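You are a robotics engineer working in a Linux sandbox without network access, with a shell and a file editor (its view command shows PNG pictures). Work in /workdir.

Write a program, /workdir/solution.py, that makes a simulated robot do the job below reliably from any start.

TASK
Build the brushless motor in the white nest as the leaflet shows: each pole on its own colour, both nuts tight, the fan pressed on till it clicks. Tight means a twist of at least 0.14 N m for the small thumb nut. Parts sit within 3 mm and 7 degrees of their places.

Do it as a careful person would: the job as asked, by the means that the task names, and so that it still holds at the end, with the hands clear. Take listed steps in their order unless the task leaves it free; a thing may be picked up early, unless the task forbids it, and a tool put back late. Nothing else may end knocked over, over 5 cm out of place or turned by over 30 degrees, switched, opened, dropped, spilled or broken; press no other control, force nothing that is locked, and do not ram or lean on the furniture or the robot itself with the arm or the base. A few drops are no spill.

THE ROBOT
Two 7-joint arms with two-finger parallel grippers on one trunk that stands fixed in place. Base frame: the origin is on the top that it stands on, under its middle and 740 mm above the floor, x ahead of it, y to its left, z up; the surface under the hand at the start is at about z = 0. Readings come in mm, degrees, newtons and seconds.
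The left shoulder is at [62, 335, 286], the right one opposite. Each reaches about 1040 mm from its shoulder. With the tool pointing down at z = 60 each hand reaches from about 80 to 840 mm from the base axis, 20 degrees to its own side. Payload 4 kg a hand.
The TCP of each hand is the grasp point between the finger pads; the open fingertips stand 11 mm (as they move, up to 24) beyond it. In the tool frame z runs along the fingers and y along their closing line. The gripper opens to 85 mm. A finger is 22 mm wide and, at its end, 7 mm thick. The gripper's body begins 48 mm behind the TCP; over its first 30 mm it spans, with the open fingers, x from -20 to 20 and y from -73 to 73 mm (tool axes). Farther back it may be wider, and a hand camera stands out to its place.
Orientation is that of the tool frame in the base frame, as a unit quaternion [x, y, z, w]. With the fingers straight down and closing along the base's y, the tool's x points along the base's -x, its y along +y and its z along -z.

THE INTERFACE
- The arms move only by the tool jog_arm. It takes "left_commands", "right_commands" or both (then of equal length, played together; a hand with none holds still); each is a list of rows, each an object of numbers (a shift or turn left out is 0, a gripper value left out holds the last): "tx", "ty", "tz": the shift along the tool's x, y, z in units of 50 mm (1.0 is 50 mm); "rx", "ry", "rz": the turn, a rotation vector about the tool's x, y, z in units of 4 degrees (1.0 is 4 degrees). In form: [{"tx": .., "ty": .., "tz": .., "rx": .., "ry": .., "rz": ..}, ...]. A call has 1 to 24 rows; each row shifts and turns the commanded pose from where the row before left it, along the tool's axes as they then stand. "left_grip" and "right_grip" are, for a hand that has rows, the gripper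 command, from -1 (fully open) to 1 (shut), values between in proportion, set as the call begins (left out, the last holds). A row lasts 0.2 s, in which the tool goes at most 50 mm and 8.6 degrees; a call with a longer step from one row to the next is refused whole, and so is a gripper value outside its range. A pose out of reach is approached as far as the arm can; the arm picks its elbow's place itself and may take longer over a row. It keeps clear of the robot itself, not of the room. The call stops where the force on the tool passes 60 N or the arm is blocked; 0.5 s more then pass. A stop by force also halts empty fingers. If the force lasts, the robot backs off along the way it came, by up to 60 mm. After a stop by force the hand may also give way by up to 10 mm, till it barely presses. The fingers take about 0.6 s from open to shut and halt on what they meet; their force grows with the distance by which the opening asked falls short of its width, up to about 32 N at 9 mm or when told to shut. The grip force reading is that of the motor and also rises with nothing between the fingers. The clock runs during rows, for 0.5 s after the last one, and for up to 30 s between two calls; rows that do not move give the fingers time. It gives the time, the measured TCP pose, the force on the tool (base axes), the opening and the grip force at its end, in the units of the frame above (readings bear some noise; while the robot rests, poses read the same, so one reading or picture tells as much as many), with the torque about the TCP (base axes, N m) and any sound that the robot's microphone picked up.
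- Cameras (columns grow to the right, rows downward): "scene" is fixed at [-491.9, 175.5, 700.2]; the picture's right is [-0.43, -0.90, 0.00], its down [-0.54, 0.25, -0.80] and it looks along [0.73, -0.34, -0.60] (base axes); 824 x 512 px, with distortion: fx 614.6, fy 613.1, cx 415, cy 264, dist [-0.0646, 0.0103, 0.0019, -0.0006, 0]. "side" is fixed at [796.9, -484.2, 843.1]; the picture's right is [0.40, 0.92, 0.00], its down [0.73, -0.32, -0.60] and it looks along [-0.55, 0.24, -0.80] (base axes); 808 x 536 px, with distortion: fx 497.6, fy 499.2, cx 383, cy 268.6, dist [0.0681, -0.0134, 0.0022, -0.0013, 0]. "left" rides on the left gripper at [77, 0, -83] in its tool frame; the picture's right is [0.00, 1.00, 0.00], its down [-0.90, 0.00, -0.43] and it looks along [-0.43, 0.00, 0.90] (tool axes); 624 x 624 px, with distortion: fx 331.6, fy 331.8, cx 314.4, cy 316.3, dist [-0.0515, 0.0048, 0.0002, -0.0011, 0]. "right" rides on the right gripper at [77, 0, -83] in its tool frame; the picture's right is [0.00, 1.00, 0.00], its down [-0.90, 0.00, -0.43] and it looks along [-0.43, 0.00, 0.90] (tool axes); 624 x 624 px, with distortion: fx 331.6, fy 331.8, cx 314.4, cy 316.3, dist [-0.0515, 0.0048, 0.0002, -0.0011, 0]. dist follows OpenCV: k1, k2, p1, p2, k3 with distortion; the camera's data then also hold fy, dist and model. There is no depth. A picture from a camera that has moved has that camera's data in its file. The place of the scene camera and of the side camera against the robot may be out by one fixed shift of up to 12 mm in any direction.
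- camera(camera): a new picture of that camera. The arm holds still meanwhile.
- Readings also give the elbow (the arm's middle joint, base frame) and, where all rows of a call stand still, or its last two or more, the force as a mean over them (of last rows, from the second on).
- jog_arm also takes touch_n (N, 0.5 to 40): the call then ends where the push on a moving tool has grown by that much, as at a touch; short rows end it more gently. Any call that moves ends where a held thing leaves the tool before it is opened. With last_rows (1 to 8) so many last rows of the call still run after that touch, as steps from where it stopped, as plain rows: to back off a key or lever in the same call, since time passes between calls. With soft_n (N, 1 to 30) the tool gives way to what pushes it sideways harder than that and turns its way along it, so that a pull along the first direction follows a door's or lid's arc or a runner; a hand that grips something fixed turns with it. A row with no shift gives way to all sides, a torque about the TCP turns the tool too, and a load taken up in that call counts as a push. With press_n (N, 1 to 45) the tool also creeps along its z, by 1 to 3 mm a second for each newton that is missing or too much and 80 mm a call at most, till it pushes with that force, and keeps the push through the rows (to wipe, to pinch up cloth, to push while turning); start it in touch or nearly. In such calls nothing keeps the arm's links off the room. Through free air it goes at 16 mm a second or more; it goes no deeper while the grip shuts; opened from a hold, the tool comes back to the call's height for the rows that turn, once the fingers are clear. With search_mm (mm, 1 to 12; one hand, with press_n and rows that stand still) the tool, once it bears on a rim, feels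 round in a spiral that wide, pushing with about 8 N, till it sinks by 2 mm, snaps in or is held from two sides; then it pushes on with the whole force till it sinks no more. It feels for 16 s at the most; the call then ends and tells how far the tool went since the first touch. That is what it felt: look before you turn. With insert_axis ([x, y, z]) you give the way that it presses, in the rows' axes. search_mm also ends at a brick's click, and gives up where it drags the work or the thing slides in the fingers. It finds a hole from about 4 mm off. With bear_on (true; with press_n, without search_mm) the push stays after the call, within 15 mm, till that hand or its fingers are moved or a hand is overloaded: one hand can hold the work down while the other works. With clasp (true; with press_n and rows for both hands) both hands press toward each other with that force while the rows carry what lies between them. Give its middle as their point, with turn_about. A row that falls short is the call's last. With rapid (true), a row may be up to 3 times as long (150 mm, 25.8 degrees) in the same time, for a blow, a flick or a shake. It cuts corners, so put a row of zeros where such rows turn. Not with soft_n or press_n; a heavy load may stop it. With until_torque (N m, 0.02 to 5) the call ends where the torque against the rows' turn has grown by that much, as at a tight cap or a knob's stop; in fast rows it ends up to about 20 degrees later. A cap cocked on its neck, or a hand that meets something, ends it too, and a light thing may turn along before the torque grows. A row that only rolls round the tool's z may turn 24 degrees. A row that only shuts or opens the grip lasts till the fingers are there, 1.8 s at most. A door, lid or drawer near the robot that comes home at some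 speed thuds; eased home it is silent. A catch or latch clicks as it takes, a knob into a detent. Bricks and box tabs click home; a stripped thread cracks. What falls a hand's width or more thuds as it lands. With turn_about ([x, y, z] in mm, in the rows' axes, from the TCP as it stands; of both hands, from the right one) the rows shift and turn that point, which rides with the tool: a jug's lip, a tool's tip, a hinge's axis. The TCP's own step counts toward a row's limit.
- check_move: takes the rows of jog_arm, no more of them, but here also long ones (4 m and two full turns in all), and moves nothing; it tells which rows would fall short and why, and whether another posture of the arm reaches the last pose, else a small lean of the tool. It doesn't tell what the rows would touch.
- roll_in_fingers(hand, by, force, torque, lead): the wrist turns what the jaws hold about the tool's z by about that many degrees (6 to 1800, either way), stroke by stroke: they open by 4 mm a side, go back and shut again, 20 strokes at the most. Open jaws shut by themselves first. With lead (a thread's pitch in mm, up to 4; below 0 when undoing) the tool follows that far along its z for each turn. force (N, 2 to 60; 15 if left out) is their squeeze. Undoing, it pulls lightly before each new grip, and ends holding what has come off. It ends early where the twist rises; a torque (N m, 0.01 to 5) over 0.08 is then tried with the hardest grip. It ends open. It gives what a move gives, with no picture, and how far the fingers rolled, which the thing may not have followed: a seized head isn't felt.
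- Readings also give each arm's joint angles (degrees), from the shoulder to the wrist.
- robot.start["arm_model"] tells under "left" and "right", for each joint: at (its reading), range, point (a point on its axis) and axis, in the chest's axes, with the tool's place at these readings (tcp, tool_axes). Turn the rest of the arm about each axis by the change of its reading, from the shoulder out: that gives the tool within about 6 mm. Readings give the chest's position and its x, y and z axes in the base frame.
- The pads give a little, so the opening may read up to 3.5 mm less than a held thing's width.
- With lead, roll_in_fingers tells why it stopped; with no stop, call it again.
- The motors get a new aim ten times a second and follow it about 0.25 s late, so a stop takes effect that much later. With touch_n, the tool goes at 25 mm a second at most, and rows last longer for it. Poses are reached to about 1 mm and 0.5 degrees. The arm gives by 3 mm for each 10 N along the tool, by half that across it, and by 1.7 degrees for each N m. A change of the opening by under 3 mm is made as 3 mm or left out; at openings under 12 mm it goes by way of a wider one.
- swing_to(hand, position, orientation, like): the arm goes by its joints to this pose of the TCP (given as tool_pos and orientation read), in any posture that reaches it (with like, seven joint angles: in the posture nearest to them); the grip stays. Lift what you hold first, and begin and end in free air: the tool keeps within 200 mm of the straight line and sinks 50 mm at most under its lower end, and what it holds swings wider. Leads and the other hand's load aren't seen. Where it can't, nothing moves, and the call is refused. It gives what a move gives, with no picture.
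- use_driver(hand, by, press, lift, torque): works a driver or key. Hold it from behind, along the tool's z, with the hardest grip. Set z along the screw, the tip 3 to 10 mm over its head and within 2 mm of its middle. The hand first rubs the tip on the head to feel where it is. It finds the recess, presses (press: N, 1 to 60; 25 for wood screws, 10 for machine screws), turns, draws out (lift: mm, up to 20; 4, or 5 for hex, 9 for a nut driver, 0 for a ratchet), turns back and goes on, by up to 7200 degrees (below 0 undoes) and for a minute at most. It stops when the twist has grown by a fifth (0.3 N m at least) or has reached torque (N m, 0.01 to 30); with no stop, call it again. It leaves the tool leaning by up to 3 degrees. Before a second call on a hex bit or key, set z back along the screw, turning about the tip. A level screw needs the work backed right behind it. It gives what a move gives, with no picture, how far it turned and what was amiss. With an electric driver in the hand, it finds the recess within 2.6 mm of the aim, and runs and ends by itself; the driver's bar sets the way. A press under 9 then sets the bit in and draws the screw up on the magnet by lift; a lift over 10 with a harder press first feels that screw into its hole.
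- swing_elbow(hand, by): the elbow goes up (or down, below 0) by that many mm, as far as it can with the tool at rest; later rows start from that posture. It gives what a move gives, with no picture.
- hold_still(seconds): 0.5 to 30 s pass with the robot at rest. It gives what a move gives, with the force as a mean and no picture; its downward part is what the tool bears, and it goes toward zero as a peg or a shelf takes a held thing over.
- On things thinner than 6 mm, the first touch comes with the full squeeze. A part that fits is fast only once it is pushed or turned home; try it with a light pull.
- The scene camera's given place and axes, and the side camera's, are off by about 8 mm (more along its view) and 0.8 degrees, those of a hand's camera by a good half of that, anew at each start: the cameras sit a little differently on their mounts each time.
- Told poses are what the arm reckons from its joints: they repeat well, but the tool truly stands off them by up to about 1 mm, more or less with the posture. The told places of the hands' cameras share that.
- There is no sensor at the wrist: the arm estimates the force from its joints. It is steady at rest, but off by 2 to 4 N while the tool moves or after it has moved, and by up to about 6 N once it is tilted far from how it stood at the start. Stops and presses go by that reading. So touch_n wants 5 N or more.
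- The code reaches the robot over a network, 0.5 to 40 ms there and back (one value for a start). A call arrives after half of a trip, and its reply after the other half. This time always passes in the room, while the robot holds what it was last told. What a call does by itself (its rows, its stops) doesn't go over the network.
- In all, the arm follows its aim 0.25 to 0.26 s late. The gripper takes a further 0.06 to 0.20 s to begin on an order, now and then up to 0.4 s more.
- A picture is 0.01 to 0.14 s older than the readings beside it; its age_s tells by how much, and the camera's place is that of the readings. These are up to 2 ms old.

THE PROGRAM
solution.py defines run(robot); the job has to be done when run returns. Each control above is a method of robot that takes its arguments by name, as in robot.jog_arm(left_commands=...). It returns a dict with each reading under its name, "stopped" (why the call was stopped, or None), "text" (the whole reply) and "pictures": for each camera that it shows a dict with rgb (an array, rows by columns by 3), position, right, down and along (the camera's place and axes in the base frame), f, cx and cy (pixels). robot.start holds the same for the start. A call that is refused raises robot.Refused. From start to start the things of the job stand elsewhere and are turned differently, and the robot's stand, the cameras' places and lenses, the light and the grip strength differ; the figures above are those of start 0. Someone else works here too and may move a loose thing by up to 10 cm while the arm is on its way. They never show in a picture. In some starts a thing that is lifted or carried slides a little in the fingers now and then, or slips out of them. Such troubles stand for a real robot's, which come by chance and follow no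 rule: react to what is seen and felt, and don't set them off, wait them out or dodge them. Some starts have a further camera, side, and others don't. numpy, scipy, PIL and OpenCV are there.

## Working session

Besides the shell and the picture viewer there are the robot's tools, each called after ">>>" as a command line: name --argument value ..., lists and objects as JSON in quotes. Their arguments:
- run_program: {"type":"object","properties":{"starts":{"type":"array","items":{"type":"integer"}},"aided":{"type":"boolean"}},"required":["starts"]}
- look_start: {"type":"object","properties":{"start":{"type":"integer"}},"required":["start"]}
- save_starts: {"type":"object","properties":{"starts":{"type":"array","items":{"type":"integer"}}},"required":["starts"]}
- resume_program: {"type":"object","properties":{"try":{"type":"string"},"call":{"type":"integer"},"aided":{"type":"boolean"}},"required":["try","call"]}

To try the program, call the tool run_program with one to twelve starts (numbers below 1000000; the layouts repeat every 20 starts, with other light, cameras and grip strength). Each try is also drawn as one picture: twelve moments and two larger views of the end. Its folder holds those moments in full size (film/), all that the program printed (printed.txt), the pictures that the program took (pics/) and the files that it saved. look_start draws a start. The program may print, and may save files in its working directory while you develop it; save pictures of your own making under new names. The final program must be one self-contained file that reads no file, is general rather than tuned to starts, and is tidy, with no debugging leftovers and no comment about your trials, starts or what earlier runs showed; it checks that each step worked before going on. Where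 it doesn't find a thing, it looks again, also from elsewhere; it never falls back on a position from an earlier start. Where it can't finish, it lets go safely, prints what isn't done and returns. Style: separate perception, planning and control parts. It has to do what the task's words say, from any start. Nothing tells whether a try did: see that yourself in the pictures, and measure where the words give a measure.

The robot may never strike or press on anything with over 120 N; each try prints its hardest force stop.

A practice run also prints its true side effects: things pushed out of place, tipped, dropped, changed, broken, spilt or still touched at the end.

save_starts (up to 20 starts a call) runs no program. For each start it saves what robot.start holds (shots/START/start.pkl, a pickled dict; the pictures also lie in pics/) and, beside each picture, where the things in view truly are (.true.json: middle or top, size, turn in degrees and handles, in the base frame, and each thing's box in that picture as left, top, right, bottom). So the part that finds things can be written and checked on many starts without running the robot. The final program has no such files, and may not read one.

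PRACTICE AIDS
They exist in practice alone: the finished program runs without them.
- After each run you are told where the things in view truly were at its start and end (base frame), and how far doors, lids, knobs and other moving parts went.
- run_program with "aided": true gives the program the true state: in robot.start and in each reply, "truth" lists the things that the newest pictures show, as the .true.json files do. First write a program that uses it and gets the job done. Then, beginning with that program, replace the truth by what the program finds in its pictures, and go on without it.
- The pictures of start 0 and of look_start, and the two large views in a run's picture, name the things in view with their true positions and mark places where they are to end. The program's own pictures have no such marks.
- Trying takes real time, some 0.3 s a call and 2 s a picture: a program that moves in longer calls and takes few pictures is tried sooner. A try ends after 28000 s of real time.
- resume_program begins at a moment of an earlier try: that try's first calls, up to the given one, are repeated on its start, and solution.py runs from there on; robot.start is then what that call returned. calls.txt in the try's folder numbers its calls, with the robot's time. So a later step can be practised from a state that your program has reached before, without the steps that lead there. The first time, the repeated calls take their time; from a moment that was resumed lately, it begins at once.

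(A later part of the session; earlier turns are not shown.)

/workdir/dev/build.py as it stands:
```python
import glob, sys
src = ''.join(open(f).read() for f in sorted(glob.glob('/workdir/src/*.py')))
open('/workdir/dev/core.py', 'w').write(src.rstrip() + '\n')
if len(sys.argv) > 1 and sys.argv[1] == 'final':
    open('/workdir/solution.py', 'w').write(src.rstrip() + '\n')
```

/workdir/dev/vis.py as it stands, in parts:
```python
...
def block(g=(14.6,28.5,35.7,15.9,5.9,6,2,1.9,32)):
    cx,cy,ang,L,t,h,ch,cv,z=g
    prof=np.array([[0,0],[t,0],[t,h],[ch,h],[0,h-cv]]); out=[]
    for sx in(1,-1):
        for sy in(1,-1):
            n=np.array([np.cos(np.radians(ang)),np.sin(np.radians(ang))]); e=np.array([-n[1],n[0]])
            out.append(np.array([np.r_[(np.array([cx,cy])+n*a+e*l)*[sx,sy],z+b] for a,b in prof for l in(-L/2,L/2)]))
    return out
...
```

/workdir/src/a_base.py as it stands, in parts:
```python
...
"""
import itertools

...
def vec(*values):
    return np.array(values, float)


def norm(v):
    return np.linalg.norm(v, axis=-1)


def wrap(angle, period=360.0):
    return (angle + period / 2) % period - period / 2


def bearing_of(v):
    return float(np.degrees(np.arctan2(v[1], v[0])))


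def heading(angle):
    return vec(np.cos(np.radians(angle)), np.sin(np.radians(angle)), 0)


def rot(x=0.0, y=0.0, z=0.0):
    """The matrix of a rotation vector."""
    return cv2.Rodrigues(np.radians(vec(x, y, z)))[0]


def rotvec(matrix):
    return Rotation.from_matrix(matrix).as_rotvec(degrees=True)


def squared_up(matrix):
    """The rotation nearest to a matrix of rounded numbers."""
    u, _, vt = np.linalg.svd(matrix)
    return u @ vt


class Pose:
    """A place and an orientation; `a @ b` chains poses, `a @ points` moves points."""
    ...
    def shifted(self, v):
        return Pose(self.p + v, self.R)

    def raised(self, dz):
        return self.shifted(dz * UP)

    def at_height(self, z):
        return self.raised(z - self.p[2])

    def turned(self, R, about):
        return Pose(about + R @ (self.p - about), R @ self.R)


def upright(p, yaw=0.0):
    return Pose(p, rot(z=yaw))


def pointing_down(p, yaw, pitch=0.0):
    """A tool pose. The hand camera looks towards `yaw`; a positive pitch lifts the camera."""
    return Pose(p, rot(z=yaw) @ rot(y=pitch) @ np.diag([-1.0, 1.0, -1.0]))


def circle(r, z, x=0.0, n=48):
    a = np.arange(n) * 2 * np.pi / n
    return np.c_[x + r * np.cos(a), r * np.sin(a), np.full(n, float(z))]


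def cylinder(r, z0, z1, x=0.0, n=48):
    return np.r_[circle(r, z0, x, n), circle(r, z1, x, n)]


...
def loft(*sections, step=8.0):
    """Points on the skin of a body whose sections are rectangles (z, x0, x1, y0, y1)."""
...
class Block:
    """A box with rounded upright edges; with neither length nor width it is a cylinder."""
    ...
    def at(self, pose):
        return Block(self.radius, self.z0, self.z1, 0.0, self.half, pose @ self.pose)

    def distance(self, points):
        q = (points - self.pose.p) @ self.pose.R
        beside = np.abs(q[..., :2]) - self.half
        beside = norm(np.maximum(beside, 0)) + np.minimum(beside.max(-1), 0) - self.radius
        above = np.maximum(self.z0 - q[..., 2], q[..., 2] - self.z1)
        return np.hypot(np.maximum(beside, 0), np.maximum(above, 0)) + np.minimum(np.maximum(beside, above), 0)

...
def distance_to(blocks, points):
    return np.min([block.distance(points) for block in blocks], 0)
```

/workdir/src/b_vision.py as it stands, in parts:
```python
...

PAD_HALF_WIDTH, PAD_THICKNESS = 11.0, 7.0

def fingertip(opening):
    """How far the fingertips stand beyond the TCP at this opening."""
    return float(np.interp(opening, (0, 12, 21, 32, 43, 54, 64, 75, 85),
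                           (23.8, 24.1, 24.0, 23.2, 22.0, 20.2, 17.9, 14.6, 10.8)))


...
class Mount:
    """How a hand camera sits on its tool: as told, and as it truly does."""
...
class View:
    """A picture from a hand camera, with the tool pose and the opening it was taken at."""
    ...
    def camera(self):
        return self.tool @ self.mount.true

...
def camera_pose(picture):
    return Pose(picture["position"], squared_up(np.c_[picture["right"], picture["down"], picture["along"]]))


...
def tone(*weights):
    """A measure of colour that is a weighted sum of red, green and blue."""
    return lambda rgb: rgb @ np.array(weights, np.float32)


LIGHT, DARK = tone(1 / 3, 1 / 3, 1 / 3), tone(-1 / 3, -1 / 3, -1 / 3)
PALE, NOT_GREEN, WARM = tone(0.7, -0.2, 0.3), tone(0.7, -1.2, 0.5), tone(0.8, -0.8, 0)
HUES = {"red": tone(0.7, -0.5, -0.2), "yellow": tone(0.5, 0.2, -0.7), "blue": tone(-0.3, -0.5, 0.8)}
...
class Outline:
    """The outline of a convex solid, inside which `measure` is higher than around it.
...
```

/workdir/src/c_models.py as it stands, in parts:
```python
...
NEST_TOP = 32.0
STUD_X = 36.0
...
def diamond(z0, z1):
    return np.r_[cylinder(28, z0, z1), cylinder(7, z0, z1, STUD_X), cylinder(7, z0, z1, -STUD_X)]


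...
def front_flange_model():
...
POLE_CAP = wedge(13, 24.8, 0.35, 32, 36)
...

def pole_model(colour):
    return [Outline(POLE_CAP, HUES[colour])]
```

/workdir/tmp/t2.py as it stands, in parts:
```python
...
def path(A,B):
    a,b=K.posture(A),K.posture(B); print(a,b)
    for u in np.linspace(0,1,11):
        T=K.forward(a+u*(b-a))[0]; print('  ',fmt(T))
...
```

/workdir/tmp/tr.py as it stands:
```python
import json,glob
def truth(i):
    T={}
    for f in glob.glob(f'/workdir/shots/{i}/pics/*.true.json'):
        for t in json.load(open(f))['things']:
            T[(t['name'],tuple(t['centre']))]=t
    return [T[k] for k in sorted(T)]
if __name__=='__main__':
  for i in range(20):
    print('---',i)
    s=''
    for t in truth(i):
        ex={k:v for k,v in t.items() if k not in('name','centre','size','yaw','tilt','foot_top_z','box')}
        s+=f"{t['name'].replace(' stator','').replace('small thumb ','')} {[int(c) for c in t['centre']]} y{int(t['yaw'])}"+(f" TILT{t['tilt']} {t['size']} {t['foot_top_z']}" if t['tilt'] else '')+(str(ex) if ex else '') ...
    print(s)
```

View /workdir/tmp/a.png

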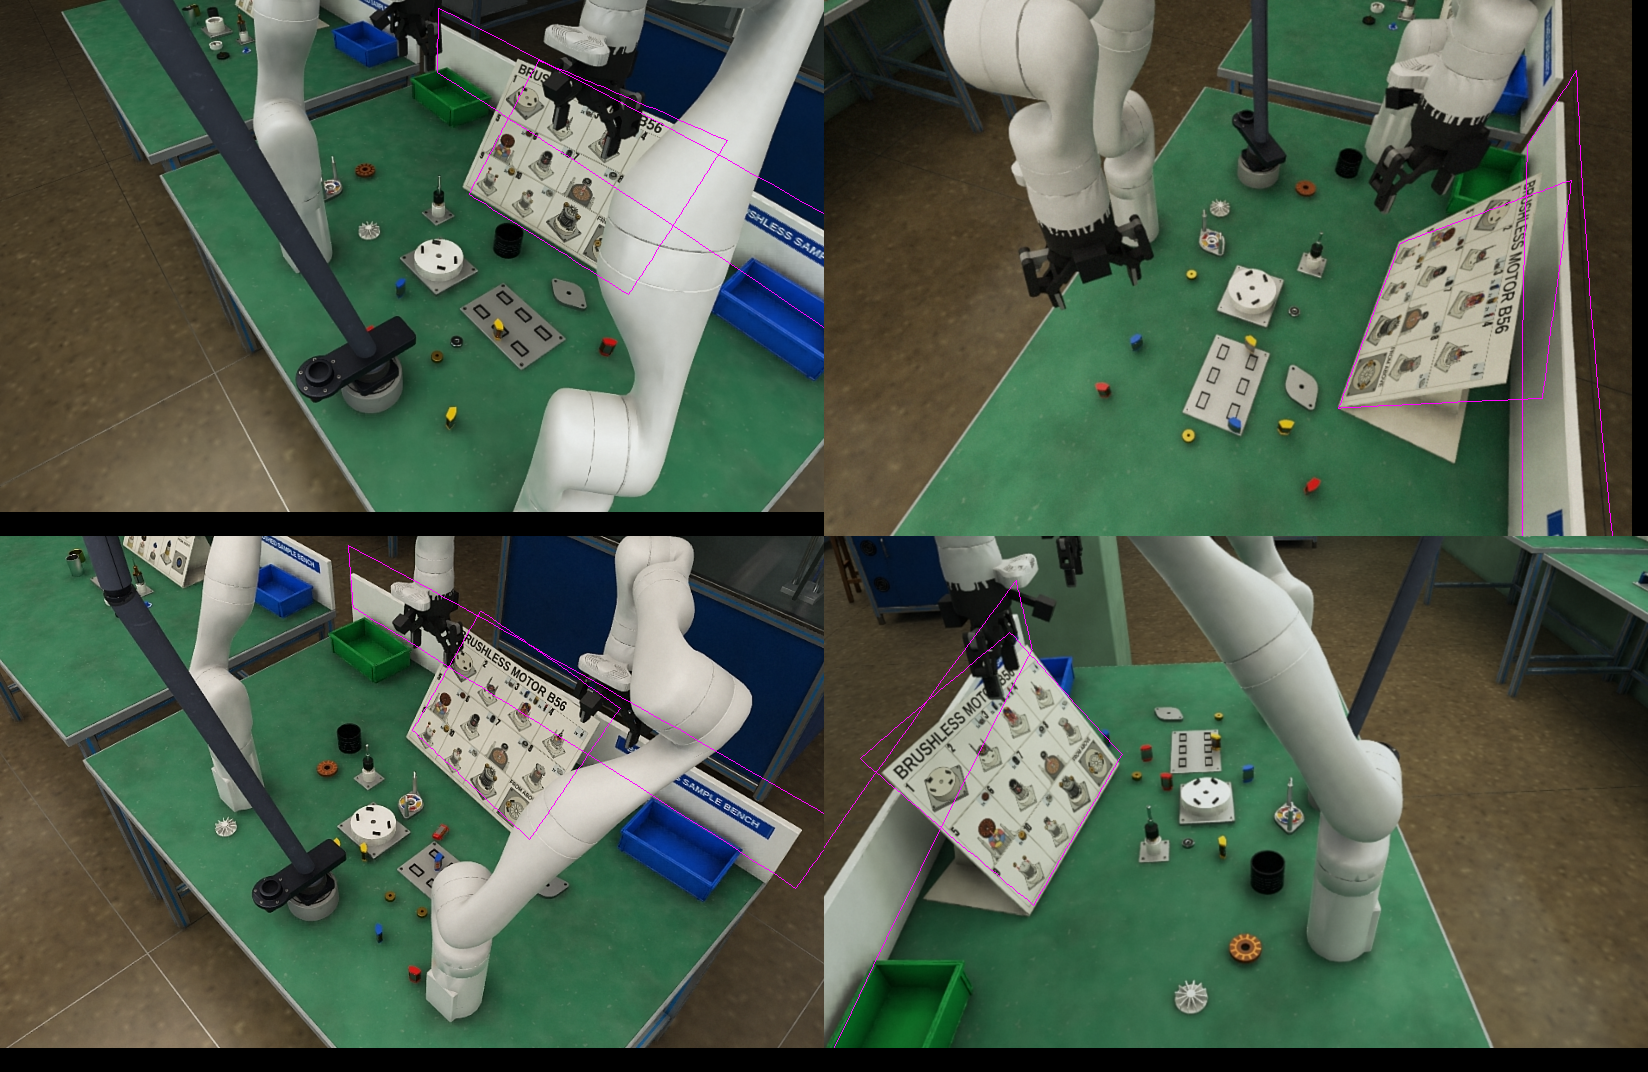

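```bash
cd /workdir
python3 - <<'EOF'
s=open('/workdir/src/c_models.py').read()
i=s.index("def pole_model")
s=s[:i]+'''def pole_model(colour):
    return [Outline(POLE_CAP, HUES[colour])]


class Pinch:
    """Where on a part the fingers may close: the pads' middle, their line and the width."""

    def __init__(self, centre, angle, width):
        self.centre, self.axis, self.width = vec(*centre), heading(angle), width


def all_round(z, width, x=0.0):
    return [Pinch((x, 0, z), angle, width) for angle in range(0, 180, 15)]


class Kind:
    """A kind of part. It is fitted by one of its `holds`; `others` serve to move it about."""

    def __init__(self, name, model, blocks, holds, others=(), count=1, is_round=True):
        self.name, self.model, self.blocks, self.count, self.is_round = name, model, blocks, count, is_round
        self.holds, self.pinches = holds, [*holds, *others]
        self.points = np.concatenate([block.points for block in blocks])


def diamond_blocks(height):
    return [Block(28, 0, height), Block(7, 0, height, half=(STUD_X, 0)), Block(14, 0, height, half=(20, 0))]


FRONT_FLANGE = Kind(
    "front flange", front_flange_model(),
    [*diamond_blocks(8), Block(25, 8, 14), *(Block(r, 8, top, x) for x in (STUD_X, -STUD_X) for r, top in ((5, 57), (3, 73)))],
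    [Pinch((0, 0, 7.2), 90, 56)], all_round(48, 9.5, STUD_X) + all_round(48, 9.5, -STUD_X), is_round=False)
POLES = {colour: Kind(
    colour + " pole", pole_model(colour), [Block(4, 0, 36, half=(2, 8))], [Pinch((0, 0, 32), 0, 12)],
    [Pinch((0, 0, 22), angle, 12) for angle in (0, -20, 20)] + [Pinch((2.6, 0, 22), 90, 24)], count=2, is_round=False)
    for colour in HUES}
ROTOR = Kind("rotor", [Outline(cylinder(11.4, 31, 54), DARK)], [Block(11.5, 28, 54), Block(4.5, 0, 69), Block(3, 69, 100)],
             all_round(80, 6))
RING = Kind("connection ring", [Outline(cylinder(23.8, 4, 12), WARM)], [Block(24, 0, 12)], all_round(10.5, 47.6))
HOUSING = Kind("housing", [Outline(cylinder(28, 0, 48), DARK)], [Block(28, 0, 48)], all_round(36, 56))
BEARING = Kind("bearing", [Outline(circle(9.1, 7), DARK), Outline(circle(5.3, 7), LIGHT)], [Block(11, 0, 7)], all_round(7.2, 22))
REAR_FLANGE = Kind("rear flange", [Outline(diamond(0, 9), PALE)], diamond_blocks(9), [Pinch((0, 0, 7.5), 90, 56)],
                   [Pinch((0, 0, 7.5), 90 + angle, 56) for angle in (-25, 25)], is_round=False)
NUT = Kind("thumb nut", [Outline(circle(9.8, 13), tone(1, 0, -0.3))], [Block(10, 0, 13)], all_round(9, 20), count=2)
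FAN = Kind("fan", [Outline(cylinder(22, 0, 2), PALE)], [Block(22, 0, 15)], all_round(7.5, 44))
KINDS = [FRONT_FLANGE, *POLES.values(), ROTOR, RING, HOUSING, BEARING, REAR_FLANGE, NUT, FAN]


class Thing:
    """A part of some kind at some pose."""

    def __init__(self, kind, pose):
        self.kind, self.pose = kind, pose

    @property
    def blocks(self):
        return [block.at(self.pose) for block in self.kind.blocks]

    @property
    def points(self):
        return self.pose @ self.kind.points

    @property
    def middle(self):
        return self.points.mean(0)

    @property
    def stands(self):
        return self.pose.tilt < 6


NEST_BLOCKS = [Block(47, 0, NEST_TOP), Block(0, 0, 9, half=(59, 52))]
STAND_BLOCKS = [Block(14, 0, 34)]
LEAFLET_SLOPE, LEAFLET_SIZE = 60.0, (306.0, 420.0)
LEAFLET_BLOCK = Block(0, -120, 0, LEAFLET_SIZE[0] / 2, vec(*LEAFLET_SIZE) / 2, Pose(R=rot(y=-LEAFLET_SLOPE)))
MAST_BLOCKS = [Block(46, 0, 46, -7), Block(36, 46, 92, -3), Block(8, 90, 117, -28, (73, 15)), Block(33, 88, 123, -78),
               Block(20, 0, 700, pose=Pose((0, 0, 100), rot(y=-14.5)))]


'''
open('/workdir/src/c_models.py','w').write(s)
EOF
cat > src/d_plan.py <<'EOF'
# ======================================================================================
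# Planning: postures, clear ways, grips and free places
# ======================================================================================

class Kinematics:
    """One arm's joints, from the model that the robot tells at the start."""

    def __init__(self, start, side):
        model = start["arm_model"][side]
        chest = Pose(start["chest position"], squared_up(np.array(start["chest axes"]).T))
        self.sign = 1 if side == "left" else -1
        self.at = np.array(model["at"])
        self.limits = np.array(model["range"]) + vec(4, 4, 4, 10, 4, 4, 8)[:, None] * (1, -1)
        self.limits[3, 1] += 6
        self.points = chest @ model["point"]
        self.axes = np.array(model["axis"]) @ chest.R.T
        self.axes /= norm(self.axes)[:, None]
        self.tool = chest @ Pose(model["tcp"], squared_up(np.array(model["tool_axes"]).T))
        self.shoulder = vec(*self.points[0, :2], self.points[1, 2])
        self.lengths = norm(np.diff([*self.points[1::2], self.tool.p], axis=0))

    def forward(self, joints):
        """The tool pose, and a point on each joint's axis with that axis."""
        link, points, axes = Pose(), [], []
        for point, axis, turn in zip(self.points, self.axes, joints - self.at):
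            points.append(link @ point)
            axes.append(link.R @ axis)
            link = link @ Pose().turned(rot(*(axis * turn)), point)
        return link @ self.tool, np.array(points), np.array(axes)

    def posture(self, tool):
        """Joint angles with the elbow on top and off all limits, or None where there are none."""
        upper, fore, hand = self.lengths
        wrist = tool.p - hand * tool.R[:, 2] - self.shoulder
        span = norm(wrist)
        if not upper - fore < span < upper + fore:
            return None
        lift = np.arccos((upper ** 2 + span ** 2 - fore ** 2) / (2 * upper * span))
        bend = np.arccos((span ** 2 - upper ** 2 - fore ** 2) / (2 * upper * fore))
        joints = np.degrees(vec(-self.sign * np.arctan2(wrist[1], wrist[0]), np.arccos(wrist[2] / span) - lift,
                                0, bend, 0, 0, 0))
        straight, _, axes = self.forward(joints)
        lean = np.cross(straight.R[:, 2], tool.R[:, 2])
        joints[4] = wrap(np.degrees(np.arctan2(lean @ np.cross(axes[4], axes[5]), lean @ axes[5])), 180)
        straight, _, axes = self.forward(joints)
        joints[5] = np.degrees(np.arctan2(lean @ axes[5], straight.R[:, 2] @ tool.R[:, 2]))
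        bent, _, axes = self.forward(joints)
        joints[6] = rotvec(tool.R @ bent.R.T) @ axes[6]
        return self.posture_near(tool, joints, vec(1, 1, 0.05, 1, 1, 1, 1))

    def posture_near(self, tool, joints, mobility=np.ones(7)):
        """The posture for a pose that the arm comes to from the given one."""
        for _ in range(15):
            now, points, axes = self.forward(joints)
            error = np.r_[tool.p - now.p, 300 * np.radians(rotvec(tool.R @ now.R.T))]
            if norm(error) < 1:
                joints = wrap(joints)
                return joints if np.all((self.limits[:, 0] < joints) & (joints < self.limits[:, 1])) else None
            slope = np.r_[np.cross(axes, now.p - points).T, 300 * axes.T] * mobility
            change = mobility * np.degrees(slope.T @ np.linalg.solve(slope @ slope.T + 25 * np.eye(6), error))
            joints = joints + change * min(1, 25 / np.abs(change).max())
        return None

    def strain(self, joints):
        """A cost for postures near the limits, where the arm moves less truly."""
        return max(0, joints[3] - 132) + 0.3 * max(0, 35 - joints[3]) + 0.3 * max(0, abs(joints[6]) - 150)


HAND_BODY = np.concatenate([
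    loft((-48, -20, 20, -30, 30), (-70, -32, 32, -42, 42), (-100, -38, 38, -42, 42), step=10),
    loft((-83, 58, 98, -16, 16), (-116, 38, 98, -16, 16), step=10),
    loft((-135, 30, 80, -48, 48), (-172, 30, 80, -48, 48), step=12),
    *(circle(46, z, n=20) for z in range(-110, -300, -15))])
ARM_RADIUS = 52.0


@functools.cache
def hand_shape(opening):
    """Points on the fingers and on the rest of the hand, in the tool frame."""
    tip, half = fingertip(opening), opening / 2
    pad = loft((tip, -6, 6, half, half + 7), (tip - 1.5, -9.6, 9.6, half, half + 7),
               (tip - 5, -11, 11, half, half + 7), (tip - 38, -11, 11, half, half + 7), step=6)
    bone = loft((tip - 6, -7.5, 7.5, half + 7, half + 13.5), (tip - 38, -7.5, 7.5, half + 7, half + 13.5))
    wide = 68 + opening / 11
    links = loft((tip - 39, -16, 16, half + 2, half + 33), (tip - 52, -20, 20, half, half + 40),
                 (-62, -20, 20, 10, wide), (-90, -20, 20, 10, wide - 8))
    finger = np.r_[pad, bone]
    return np.r_[finger, finger * (1, -1, 1)], np.r_[links, links * (1, -1, 1), HAND_BODY]


class Sweeper:
    """Tells how near an arm, its hand and the load in it come to the obstacles."""

    def __init__(self, arm, obstacles, opening, load=np.zeros((0, 3))):
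        self.arm, self.obstacles = arm, obstacles
        self.shape = np.concatenate([*hand_shape(round(opening)), load])
        self.centres = np.array([b.pose @ (0, 0, (b.z0 + b.z1) / 2) for b in obstacles])
        self.sizes = np.array([np.hypot(norm(b.half) + b.radius, (b.z1 - b.z0) / 2) for b in obstacles])

    def gap(self, points, radius=0.0):
        """The least distance of balls round these points from the obstacles, up to 60 mm."""
        outside = np.maximum(np.maximum(points.min(0) - self.centres, self.centres - points.max(0)), 0)
        near = np.nonzero(norm(outside) - self.sizes - radius < 60)[0]
        return min([60.0, *(self.obstacles[k].distance(points).min() - radius for k in near)])

    def at_pose(self, tool):
        return self.gap(tool @ self.shape)

    def at_posture(self, joints):
        tool, points, _ = self.arm.forward(joints)
        links = np.r_[np.linspace(points[2], points[3], 5), np.linspace(points[3], points[5], 9)]
        hand = tool @ self.shape
        return min(self.gap(hand), self.gap(links, ARM_RADIUS), hand[:, 2].min())

    def along_line(self, start, end):
        count = int(norm(end.p - start.p) / 12) + 2
        return min(self.at_pose(Pose(p, start.R)) for p in np.linspace(start.p, end.p, count))

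    def swing_is_clear(self, start, end):
        """Whether a move by the joints keeps its distance, as far as its ends let it."""
        margin = np.clip(min(self.at_posture(start), self.at_posture(end)) - 4, 6, 24)
        count = int(np.max(np.abs(end - start) * (1, 1, 1, 0.7, 0.4, 0.5, 0.2)) / 2.5) + 2
        shares = sorted(np.linspace(0, 1, count), key=lambda share: abs(share - 0.5))
        return all(self.at_posture(start + share * (end - start)) >= margin for share in shares)


def swing_time(start, end):
    return 1.5 + np.abs(end - start).max() / 20


def plan_way(sweeper, here, joints, goal):
    """The quickest clear way to a pose, as legs (pose, posture); straight legs have no posture."""
    arm = sweeper.arm
    last = arm.posture(goal)
    if last is None:
        return None

    def stops_over(pose, solve):
        margin = min(sweeper.at_pose(pose) - 1, 6)
        for rise in (30, 60, 100, 150, 220):
            posture = solve(pose.raised(rise))
            if posture is None or sweeper.along_line(pose, pose.raised(rise)) < margin:
                return
            yield pose.raised(rise), posture, 1 + rise / 100

    starts = [(here, joints, 0.0), *stops_over(here, lambda pose: arm.posture_near(pose, joints))]
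    ends = [(goal, last, 0.0), *stops_over(goal, arm.posture)]
    vias = []
    for pose, radius, z in itertools.product((here, goal), (170, 260, 400), (260, 380)):
        azimuth = bearing_of(pose.p - arm.shoulder)
        via = pointing_down(arm.shoulder + radius * heading(azimuth), pose.yaw).at_height(z)
        posture = arm.posture(via)
        if posture is not None and sweeper.at_posture(posture) > 24:
            vias.append((via, posture, None))
    stops = starts + vias + ends
    queue = [(stop[2], (k,)) for k, stop in enumerate(starts)]
    heapq.heapify(queue)
    reached = set()
    while queue:
        time, way = heapq.heappop(queue)
        posture = stops[way[-1]][1]
        if way[-1] in reached or (len(way) > 1 and not sweeper.swing_is_clear(stops[way[-2]][1], posture)):
            continue
        reached.add(way[-1])
        if way[-1] >= len(starts) + len(vias):
            legs = [(stops[way[0]][0], None)] * (way[0] > 0) + [stops[k][:2] for k in way[1:]]
            return legs + [(goal, None)] * (legs[-1][0] is not goal)
        for k in range(len(starts), len(stops)):
            heapq.heappush(queue, (time + swing_time(posture, stops[k][1]) + (stops[k][2] or 0), (*way, k)))
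    return None


PAD_DEPTH = 6.0             # from a fingertip to the point of the pad that a pinch names
PITCHES = (0, 10, -10, 20, -20, 30, -30, 40, 50, 60)


class Grip:
    """One way to take a thing: a pinch, the side the camera is on, and the tool's pitch."""

    def __init__(self, pinch, side, pitch):
        self.pinch, self.side, self.pitch = pinch, side, pitch
        self.opening = min(pinch.width + 16, 85)

    def tool(self, thing):
        """The tool's pose, with the fingertips kept off what the thing rests on."""
        yaw = bearing_of(thing.pose.R @ self.pinch.axis) + 90 * self.side
        tool = pointing_down(thing.pose @ self.pinch.centre, yaw, self.pitch)
        tool = tool @ Pose((0, 0, PAD_DEPTH - fingertip(self.pinch.width)))
        lowest = (tool @ hand_shape(round(self.pinch.width))[0])[:, 2].min()
        return tool.raised(max(0, max(thing.points[:, 2].min(), 0) + 1 - lowest))

    def approach(self, thing):
        """The pose from which the hand looks at the thing and then goes straight to it."""
        tool = self.tool(thing)
        return tool @ Pose((0, 0, (tool.inv @ thing.points)[:, 2].min() - fingertip(self.opening) - 35))


def grips_on(thing, pinches, pitches):
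    return [Grip(pinch, side, pitch) for pinch in pinches if abs((thing.pose.R @ pinch.axis)[2]) < 0.62
            for side in (1, -1) for pitch in pitches]


def grip_cost(scene, arm, thing, grip):
    """How awkward a grip is, with the posture for it; None where it cannot be done."""
    tool, approach = grip.tool(thing), grip.approach(thing)
    postures = [arm.posture(pose) for pose in (tool, approach, tool.raised(30))]
    if any(posture is None or abs(posture[6] - postures[0][6]) > 40 for posture in postures):
        return None
    fingers, body = (tool @ points for points in hand_shape(round(grip.opening)))
    if min(distance_to(thing.blocks, body).min(), body[:, 2].min() - 2) < 3:
        return None
    obstacles = scene.obstacles(arm, without=thing)
    sweeper = Sweeper(arm, obstacles, grip.opening)
    loaded = Sweeper(arm, obstacles, grip.pinch.width)
    gap = min(sweeper.along_line(tool, approach), sweeper.at_posture(postures[1]),
              loaded.along_line(tool, tool.raised(30)))
    if gap < 1.5:
        return None
    sight = np.linspace(approach @ CAMERA_PLACE, thing.middle, 25)[:-3]
    low = fingers[fingers[:, 2] < 10]
    return (sum(map(arm.strain, postures[:2])) + abs(grip.pitch) / 5 + 2 * max(0, 10 - gap)
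            + 0.7 * max(0, 12 - sweeper.gap(sight)) + (25 * (1 - scene.is_bare(low).mean()) if len(low) else 0)), postures[1]


EOF
cat > src/e_control.py <<'EOF'
# ======================================================================================
# Control: one hand's moves
# ======================================================================================

class Trouble(Exception):
    """A step did not go as planned; the job looks again and goes on from what it finds."""


class Dropped(Trouble):
    """The held part left the fingers."""


class Hand:
    """Moves one arm and its gripper, and keeps its latest readings."""

    def __init__(self, robot, side):
        self.robot, self.side = robot, side
        self.arm = Kinematics(robot.start, side)
        self.mount = Mount(Pose(CAMERA_PLACE, self.arm.tool.R.T @ camera_pose(robot.start["pictures"][side]).R))
        self.load = None            # the held thing, with its pose in the tool frame
        self.aim = None
        self.read(robot.start)

    def read(self, reply):
        self.reply = reply
        self.pose = Pose(reply[self.side + "_tool_pos"],
                         Rotation.from_quat(reply[self.side + "_orientation"]).as_matrix())
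        self.force = np.array(reply[self.side + "_wrist_force"], float)
        self.opening = float(reply[self.side + "_gripper_width"])
        self.joints = np.array(reply[self.side + "_joint angles"], float)
        if reply["stopped"] or self.aim is None or norm(self.aim.p - self.pose.p) > 2:
            self.aim = self.pose
        if self.load is not None and (self.opening < 2.5 or "left the tool" in str(reply["stopped"])):
            raise Dropped(f"the {self.load.kind.name} slipped out of the fingers")
        return not reply["stopped"]

    def look(self):
        return View(self.robot.camera(camera=self.side)["pictures"][self.side], self.mount, self.opening)

    def swing(self, goal, joints):
        reply = self.robot.swing_to(hand=self.side, position=goal.p.tolist(), like=joints.tolist(),
                                    orientation=Rotation.from_matrix(goal.R).as_quat().tolist())
        self.aim = goal
        return self.read(reply)

    def jog(self, rows, grip=None, **options):
        if grip is not None:
            options[self.side + "_grip"] = grip
        return self.read(self.robot.jog_arm(**{self.side + "_commands": rows}, **options))

    def move(self, goal, step=30.0, **options):
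        """Goes straight to a pose; tells whether it got there without a stop."""
        start = self.aim
        turn = rotvec(start.R.T @ goal.R)
        count = int(min(24, max(1, np.ceil(norm(goal.p - start.p) / step), np.ceil(norm(turn) / 6))))
        rows = []
        for k in range(count):
            shift = (goal.p - start.p) @ start.R @ rot(*(turn * k / count)) / count
            rows.append(dict(zip(("tx", "ty", "tz", "rx", "ry", "rz"), np.r_[shift / 50, turn / count / 4].tolist())))
        self.aim = goal
        return self.jog(rows, **options)

    def feel_down(self, depth, force=6.0, step=1.5):
        """Goes down by at most `depth`; tells whether something was touched on the way."""
        return not self.move(self.aim.raised(-depth), step, touch_n=force)

    def home_in(self, goal):
        """Comes down on a pose in short steps, taking out what the arm is off sideways."""
        bias = np.zeros(3)
        for height in (3.0, 1.5, 0.0):
            self.move(goal.raised(height).shifted(bias))
            bias += 0.7 * (goal.p - self.pose.p) * (1, 1, 0)

    def set_opening(self, opening):
        self.jog([{}], grip=float(np.clip(1 - opening / 42.5, -1, 1)))

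    def release(self, extra):
        self.load = None
        self.set_opening(self.opening + extra)

    def travel(self, scene, goal):
        """Goes to a pose by a way that is clear of all known things."""
        load = np.zeros((0, 3)) if self.load is None else self.load.points
        sweeper = Sweeper(self.arm, scene.obstacles(self.arm), self.opening, load)
        legs = plan_way(sweeper, self.pose, self.joints, goal)
        if legs is None:
            raise Trouble("no clear way was found")
        for pose, joints in legs:
            if not (self.move(pose) if joints is None else self.swing(pose, joints)):
                raise Trouble("the arm was stopped on its way")


EOF
sed -i 's/^import itertools$/import functools\nimport heapq\nimport itertools/' src/a_base.py
sed -i 's/^PAD_HALF_WIDTH, PAD_THICKNESS = 11.0, 7.0$/CAMERA_PLACE = vec(77, 0, -83)/' src/b_vision.py
cat > src/c_scene.py <<'EOF'
class Scene:
    """What is known of the bench."""

    def __init__(self, shoulders):
        self.shoulders = shoulders
        self.nest = self.leaflet = self.stand = None
        self.loose, self.built = [], []

    def obstacles(self, arm, without=None):
        blocks = list(MAST_BLOCKS)
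        for shoulder in self.shoulders:
            own = norm(shoulder - arm.shoulder) < 1
            blocks.append(Block(58, 0, 340 if own else 780, pose=Pose(shoulder * (1, 1, 0))))
        for pose, shapes in ((self.nest, NEST_BLOCKS), (self.leaflet, [LEAFLET_BLOCK]), (self.stand, STAND_BLOCKS)):
            blocks += [shape.at(pose) for shape in shapes if pose is not None]
        return blocks + [block for thing in self.loose + self.built if thing is not without for block in thing.blocks]

    def is_bare(self, points):
        return np.ones(len(points), bool)


EOF
python3 dev/build.py && cat > tmp/t5.py <<'EOF'
import sys,time; sys.path.insert(0,'/workdir/dev'); sys.path.insert(0,'/workdir/tmp')
from dbg import *
from tr import truth
def kind_of(name):
    for k in KINDS:
        if k.name.split()[-1]==name.split()[-1] and (k.name.split()[0]==name.split()[0] or name.split()[-1] not in('pole','flange')): return k
def truth_scene(T, arms):
    sc=Scene([a.shoulder for a in arms])
    for t in T:
        if 'leaf' in t['name']: sc.leaflet=upright([*t['centre'][:2],0],t['yaw']+90)@Pose((-96,0,0)); continue
        k=kind_of(t['name']); R=rot(z=t['yaw'])
        if t['tilt']>20: R=R@rot(y=t['tilt'])
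        h=k.points[:,2].max(); sc.loose.append(Thing(k,Pose(np.array(t['centre'])-R@[0,0,h/2],R) if t['tilt']>20 else upright([*t['centre'][:2],t['foot_top_z'][0]],t['yaw'])))
        if k is ROTOR:
            b=t['yaw']+90; sc.stand=upright([*t['centre'][:2],0]); sc.nest=upright(sc.stand.p-rot(z=b)@[95,125,0],b+90)
    return sc
if __name__=='__main__':
  for i in range(20):
    s=pickle.load(open(f'shots/{i}/start.pkl','rb')); arms=[Kinematics(s,k) for k in('left','right')]
    sc=truth_scene(truth(i),arms); t0=time.time(); out=''
    for th in sc.loose:
        best=[]
        for arm in arms:
            c=[r[0] for g in grips_on(th,th.kind.holds,(0,)) if (r:=grip_cost(sc,arm,th,g))] if th.stands else []
            best.append(min(c) if c else None)
        if all(b is None or b>10 for b in best):
            c=[(round(r[0],1),arm.sign,g.pitch,g.pinch.width) for arm in arms for g in grips_on(th,th.kind.pinches,PITCHES) if (r:=grip_cost(sc,arm,th,g))]
            out+=f" {th.kind.name}{th.pose.p[:2].astype(int)}{'' if th.stands else ' LYING'} {[b and round(b) for b in best]} any:{[tuple(map(float,x)) for x in sorted(c)[:1]]};"
    print(i,round(time.time()-t0,1),out)
EOF
python3 tmp/t5.py
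```

```text
0 7.3 
1 10.7  thumb nut[ 292 -447] [None, None] any:[(2.0, -1.0, -10.0, 20.0)];
2 6.9  red pole[ 141 -343] [None, None] any:[(24.9, 1.0, 40.0, 12.0)];
3 10.1  red pole[ 243 -173] LYING [None, None] any:[(0.0, 1.0, 0.0, 24.0)]; thumb nut[ 150 -317] [None, None] any:[(2.0, 1.0, -10.0, 20.0)];
4 7.4  red pole[ 240 -151] LYING [None, None] any:[(0.0, 1.0, 0.0, 24.0)];
5 15.8  front flange[197 489] [None, None] any:[(2.1, 1.0, -10.0, 9.5)]; red pole[44 74] [None, None] any:[(2.0, -1.0, -10.0, 24.0)];
6 8.0 
7 38.8  blue pole[442  65] [11, 11] any:[(0.0, -1.0, 0.0, 12.0)]; fan[173 310] [None, 12] any:[(2.0, -1.0, -10.0, 44.0)]; front flange[270 153] [None, None] any:[(0.0, -1.0, 0.0, 9.5)]; red pole[ 265 -379] [None, None] any:[(2.0, 1.0, -10.0, 12.0)];
8 9.8  yellow pole[ 116 -232] [None, None] any:[(4.0, 1.0, -20.0, 12.0)];
9 16.8  front flange[315 349] [None, None] any:[(1.8, 1.0, 0.0, 9.5)];
10 10.0  thumb nut[ 314 -396] [None, 15] any:[(2.0, -1.0, -10.0, 20.0)];
11 14.8  red pole[274 -35] LYING [None, None] any:[]; housing[171 333] [None, None] any:[(2.0, -1.0, -10.0, 56.0)];
12 8.2  yellow pole[  67 -228] [None, None] any:[(2.0, 1.0, -10.0, 12.0)];
13 11.1  fan[-25 273] [None, None] any:[(2.0, -1.0, -10.0, 44.0)]; red pole[  25 -260] [None, None] any:[(5.1, 1.0, -20.0, 12.0)]; red pole[292 -34] LYING [None, None] any:[(0.0, -1.0, 0.0, 24.0)];
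14 7.9  yellow pole[ 229 -110] LYING [None, None] any:[(0.0, 1.0, 0.0, 24.0)];
15 33.0  fan[281 421] [None, None] any:[(4.0, -1.0, -20.0, 44.0)]; front flange[96 55] [22, 16] any:[(0.0, -1.0, 0.0, 9.5)]; rear flange[ 333 -348] [None, 12] any:[(2.0, -1.0, -10.0, 56.0)];
16 30.9  blue pole[  23 -218] [None, None] any:[(2.0, 1.0, -10.0, 12.0)]; rear flange[-129 -244] [None, None] any:[(2.0, 1.0, -10.0, 56.0)]; red pole[-85  38] [None, None] any:[(24.5, -1.0, 60.0, 12.0)]; red pole[ 117 -230] [None, None] any:[(2.0, 1.0, -10.0, 24.0)]; thumb nut[42 63] [None, 13] any:[(2.0, -1.0, -10.0, 20.0)];
17 8.4  connection ring[273 501] [12, None] any:[(2.0, 1.0, -10.0, 47.6)]; yellow pole[270   5] LYING [None, None] any:[];
18 22.2  blue pole[364 -62] [None, None] any:[(8.4, -1.0, 0.0, 12.0)]; bearing[ 279 -385] [None, None] any:[(2.0, 1.0, -10.0, 22.0)]; rear flange[ 167 -247] [None, None] any:[(0.0, 1.0, 0.0, 56.0)]; red pole[ 266 -120] [12, 14] any:[(5.3, 1.0, 0.0, 12.0)]; yellow pole[235 -79] [None, None] any:[(8.1, 1.0, 0.0, 24.0)];
19 7.1  fan[242 407] [None, None] any:[(2.4, -1.0, 10.0, 44.0)]; rear flange[ 417 -342] [None, 14] any:[(2.0, -1.0, -10.0, 56.0)];
```

```bash
cd /workdir; ls; wc -l src/*.py dev/*.py
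```

```text
dev
pics
runs
shots
solution.py
src
start0
tmp
   156 src/a_base.py
   245 src/b_vision.py
   143 src/c_models.py
    21 src/c_scene.py
   224 src/d_plan.py
    92 src/e_control.py
     5 dev/build.py
    39 dev/c1.py
    21 dev/c2.py
    20 dev/c3.py
    14 dev/c4.py
    18 dev/c5.py
   879 dev/core.py
    38 dev/dbg.py
   103 dev/exp.py
    22 dev/show.py
   131 dev/vis.py
    92 dev/xlib.py
  2263 total
```

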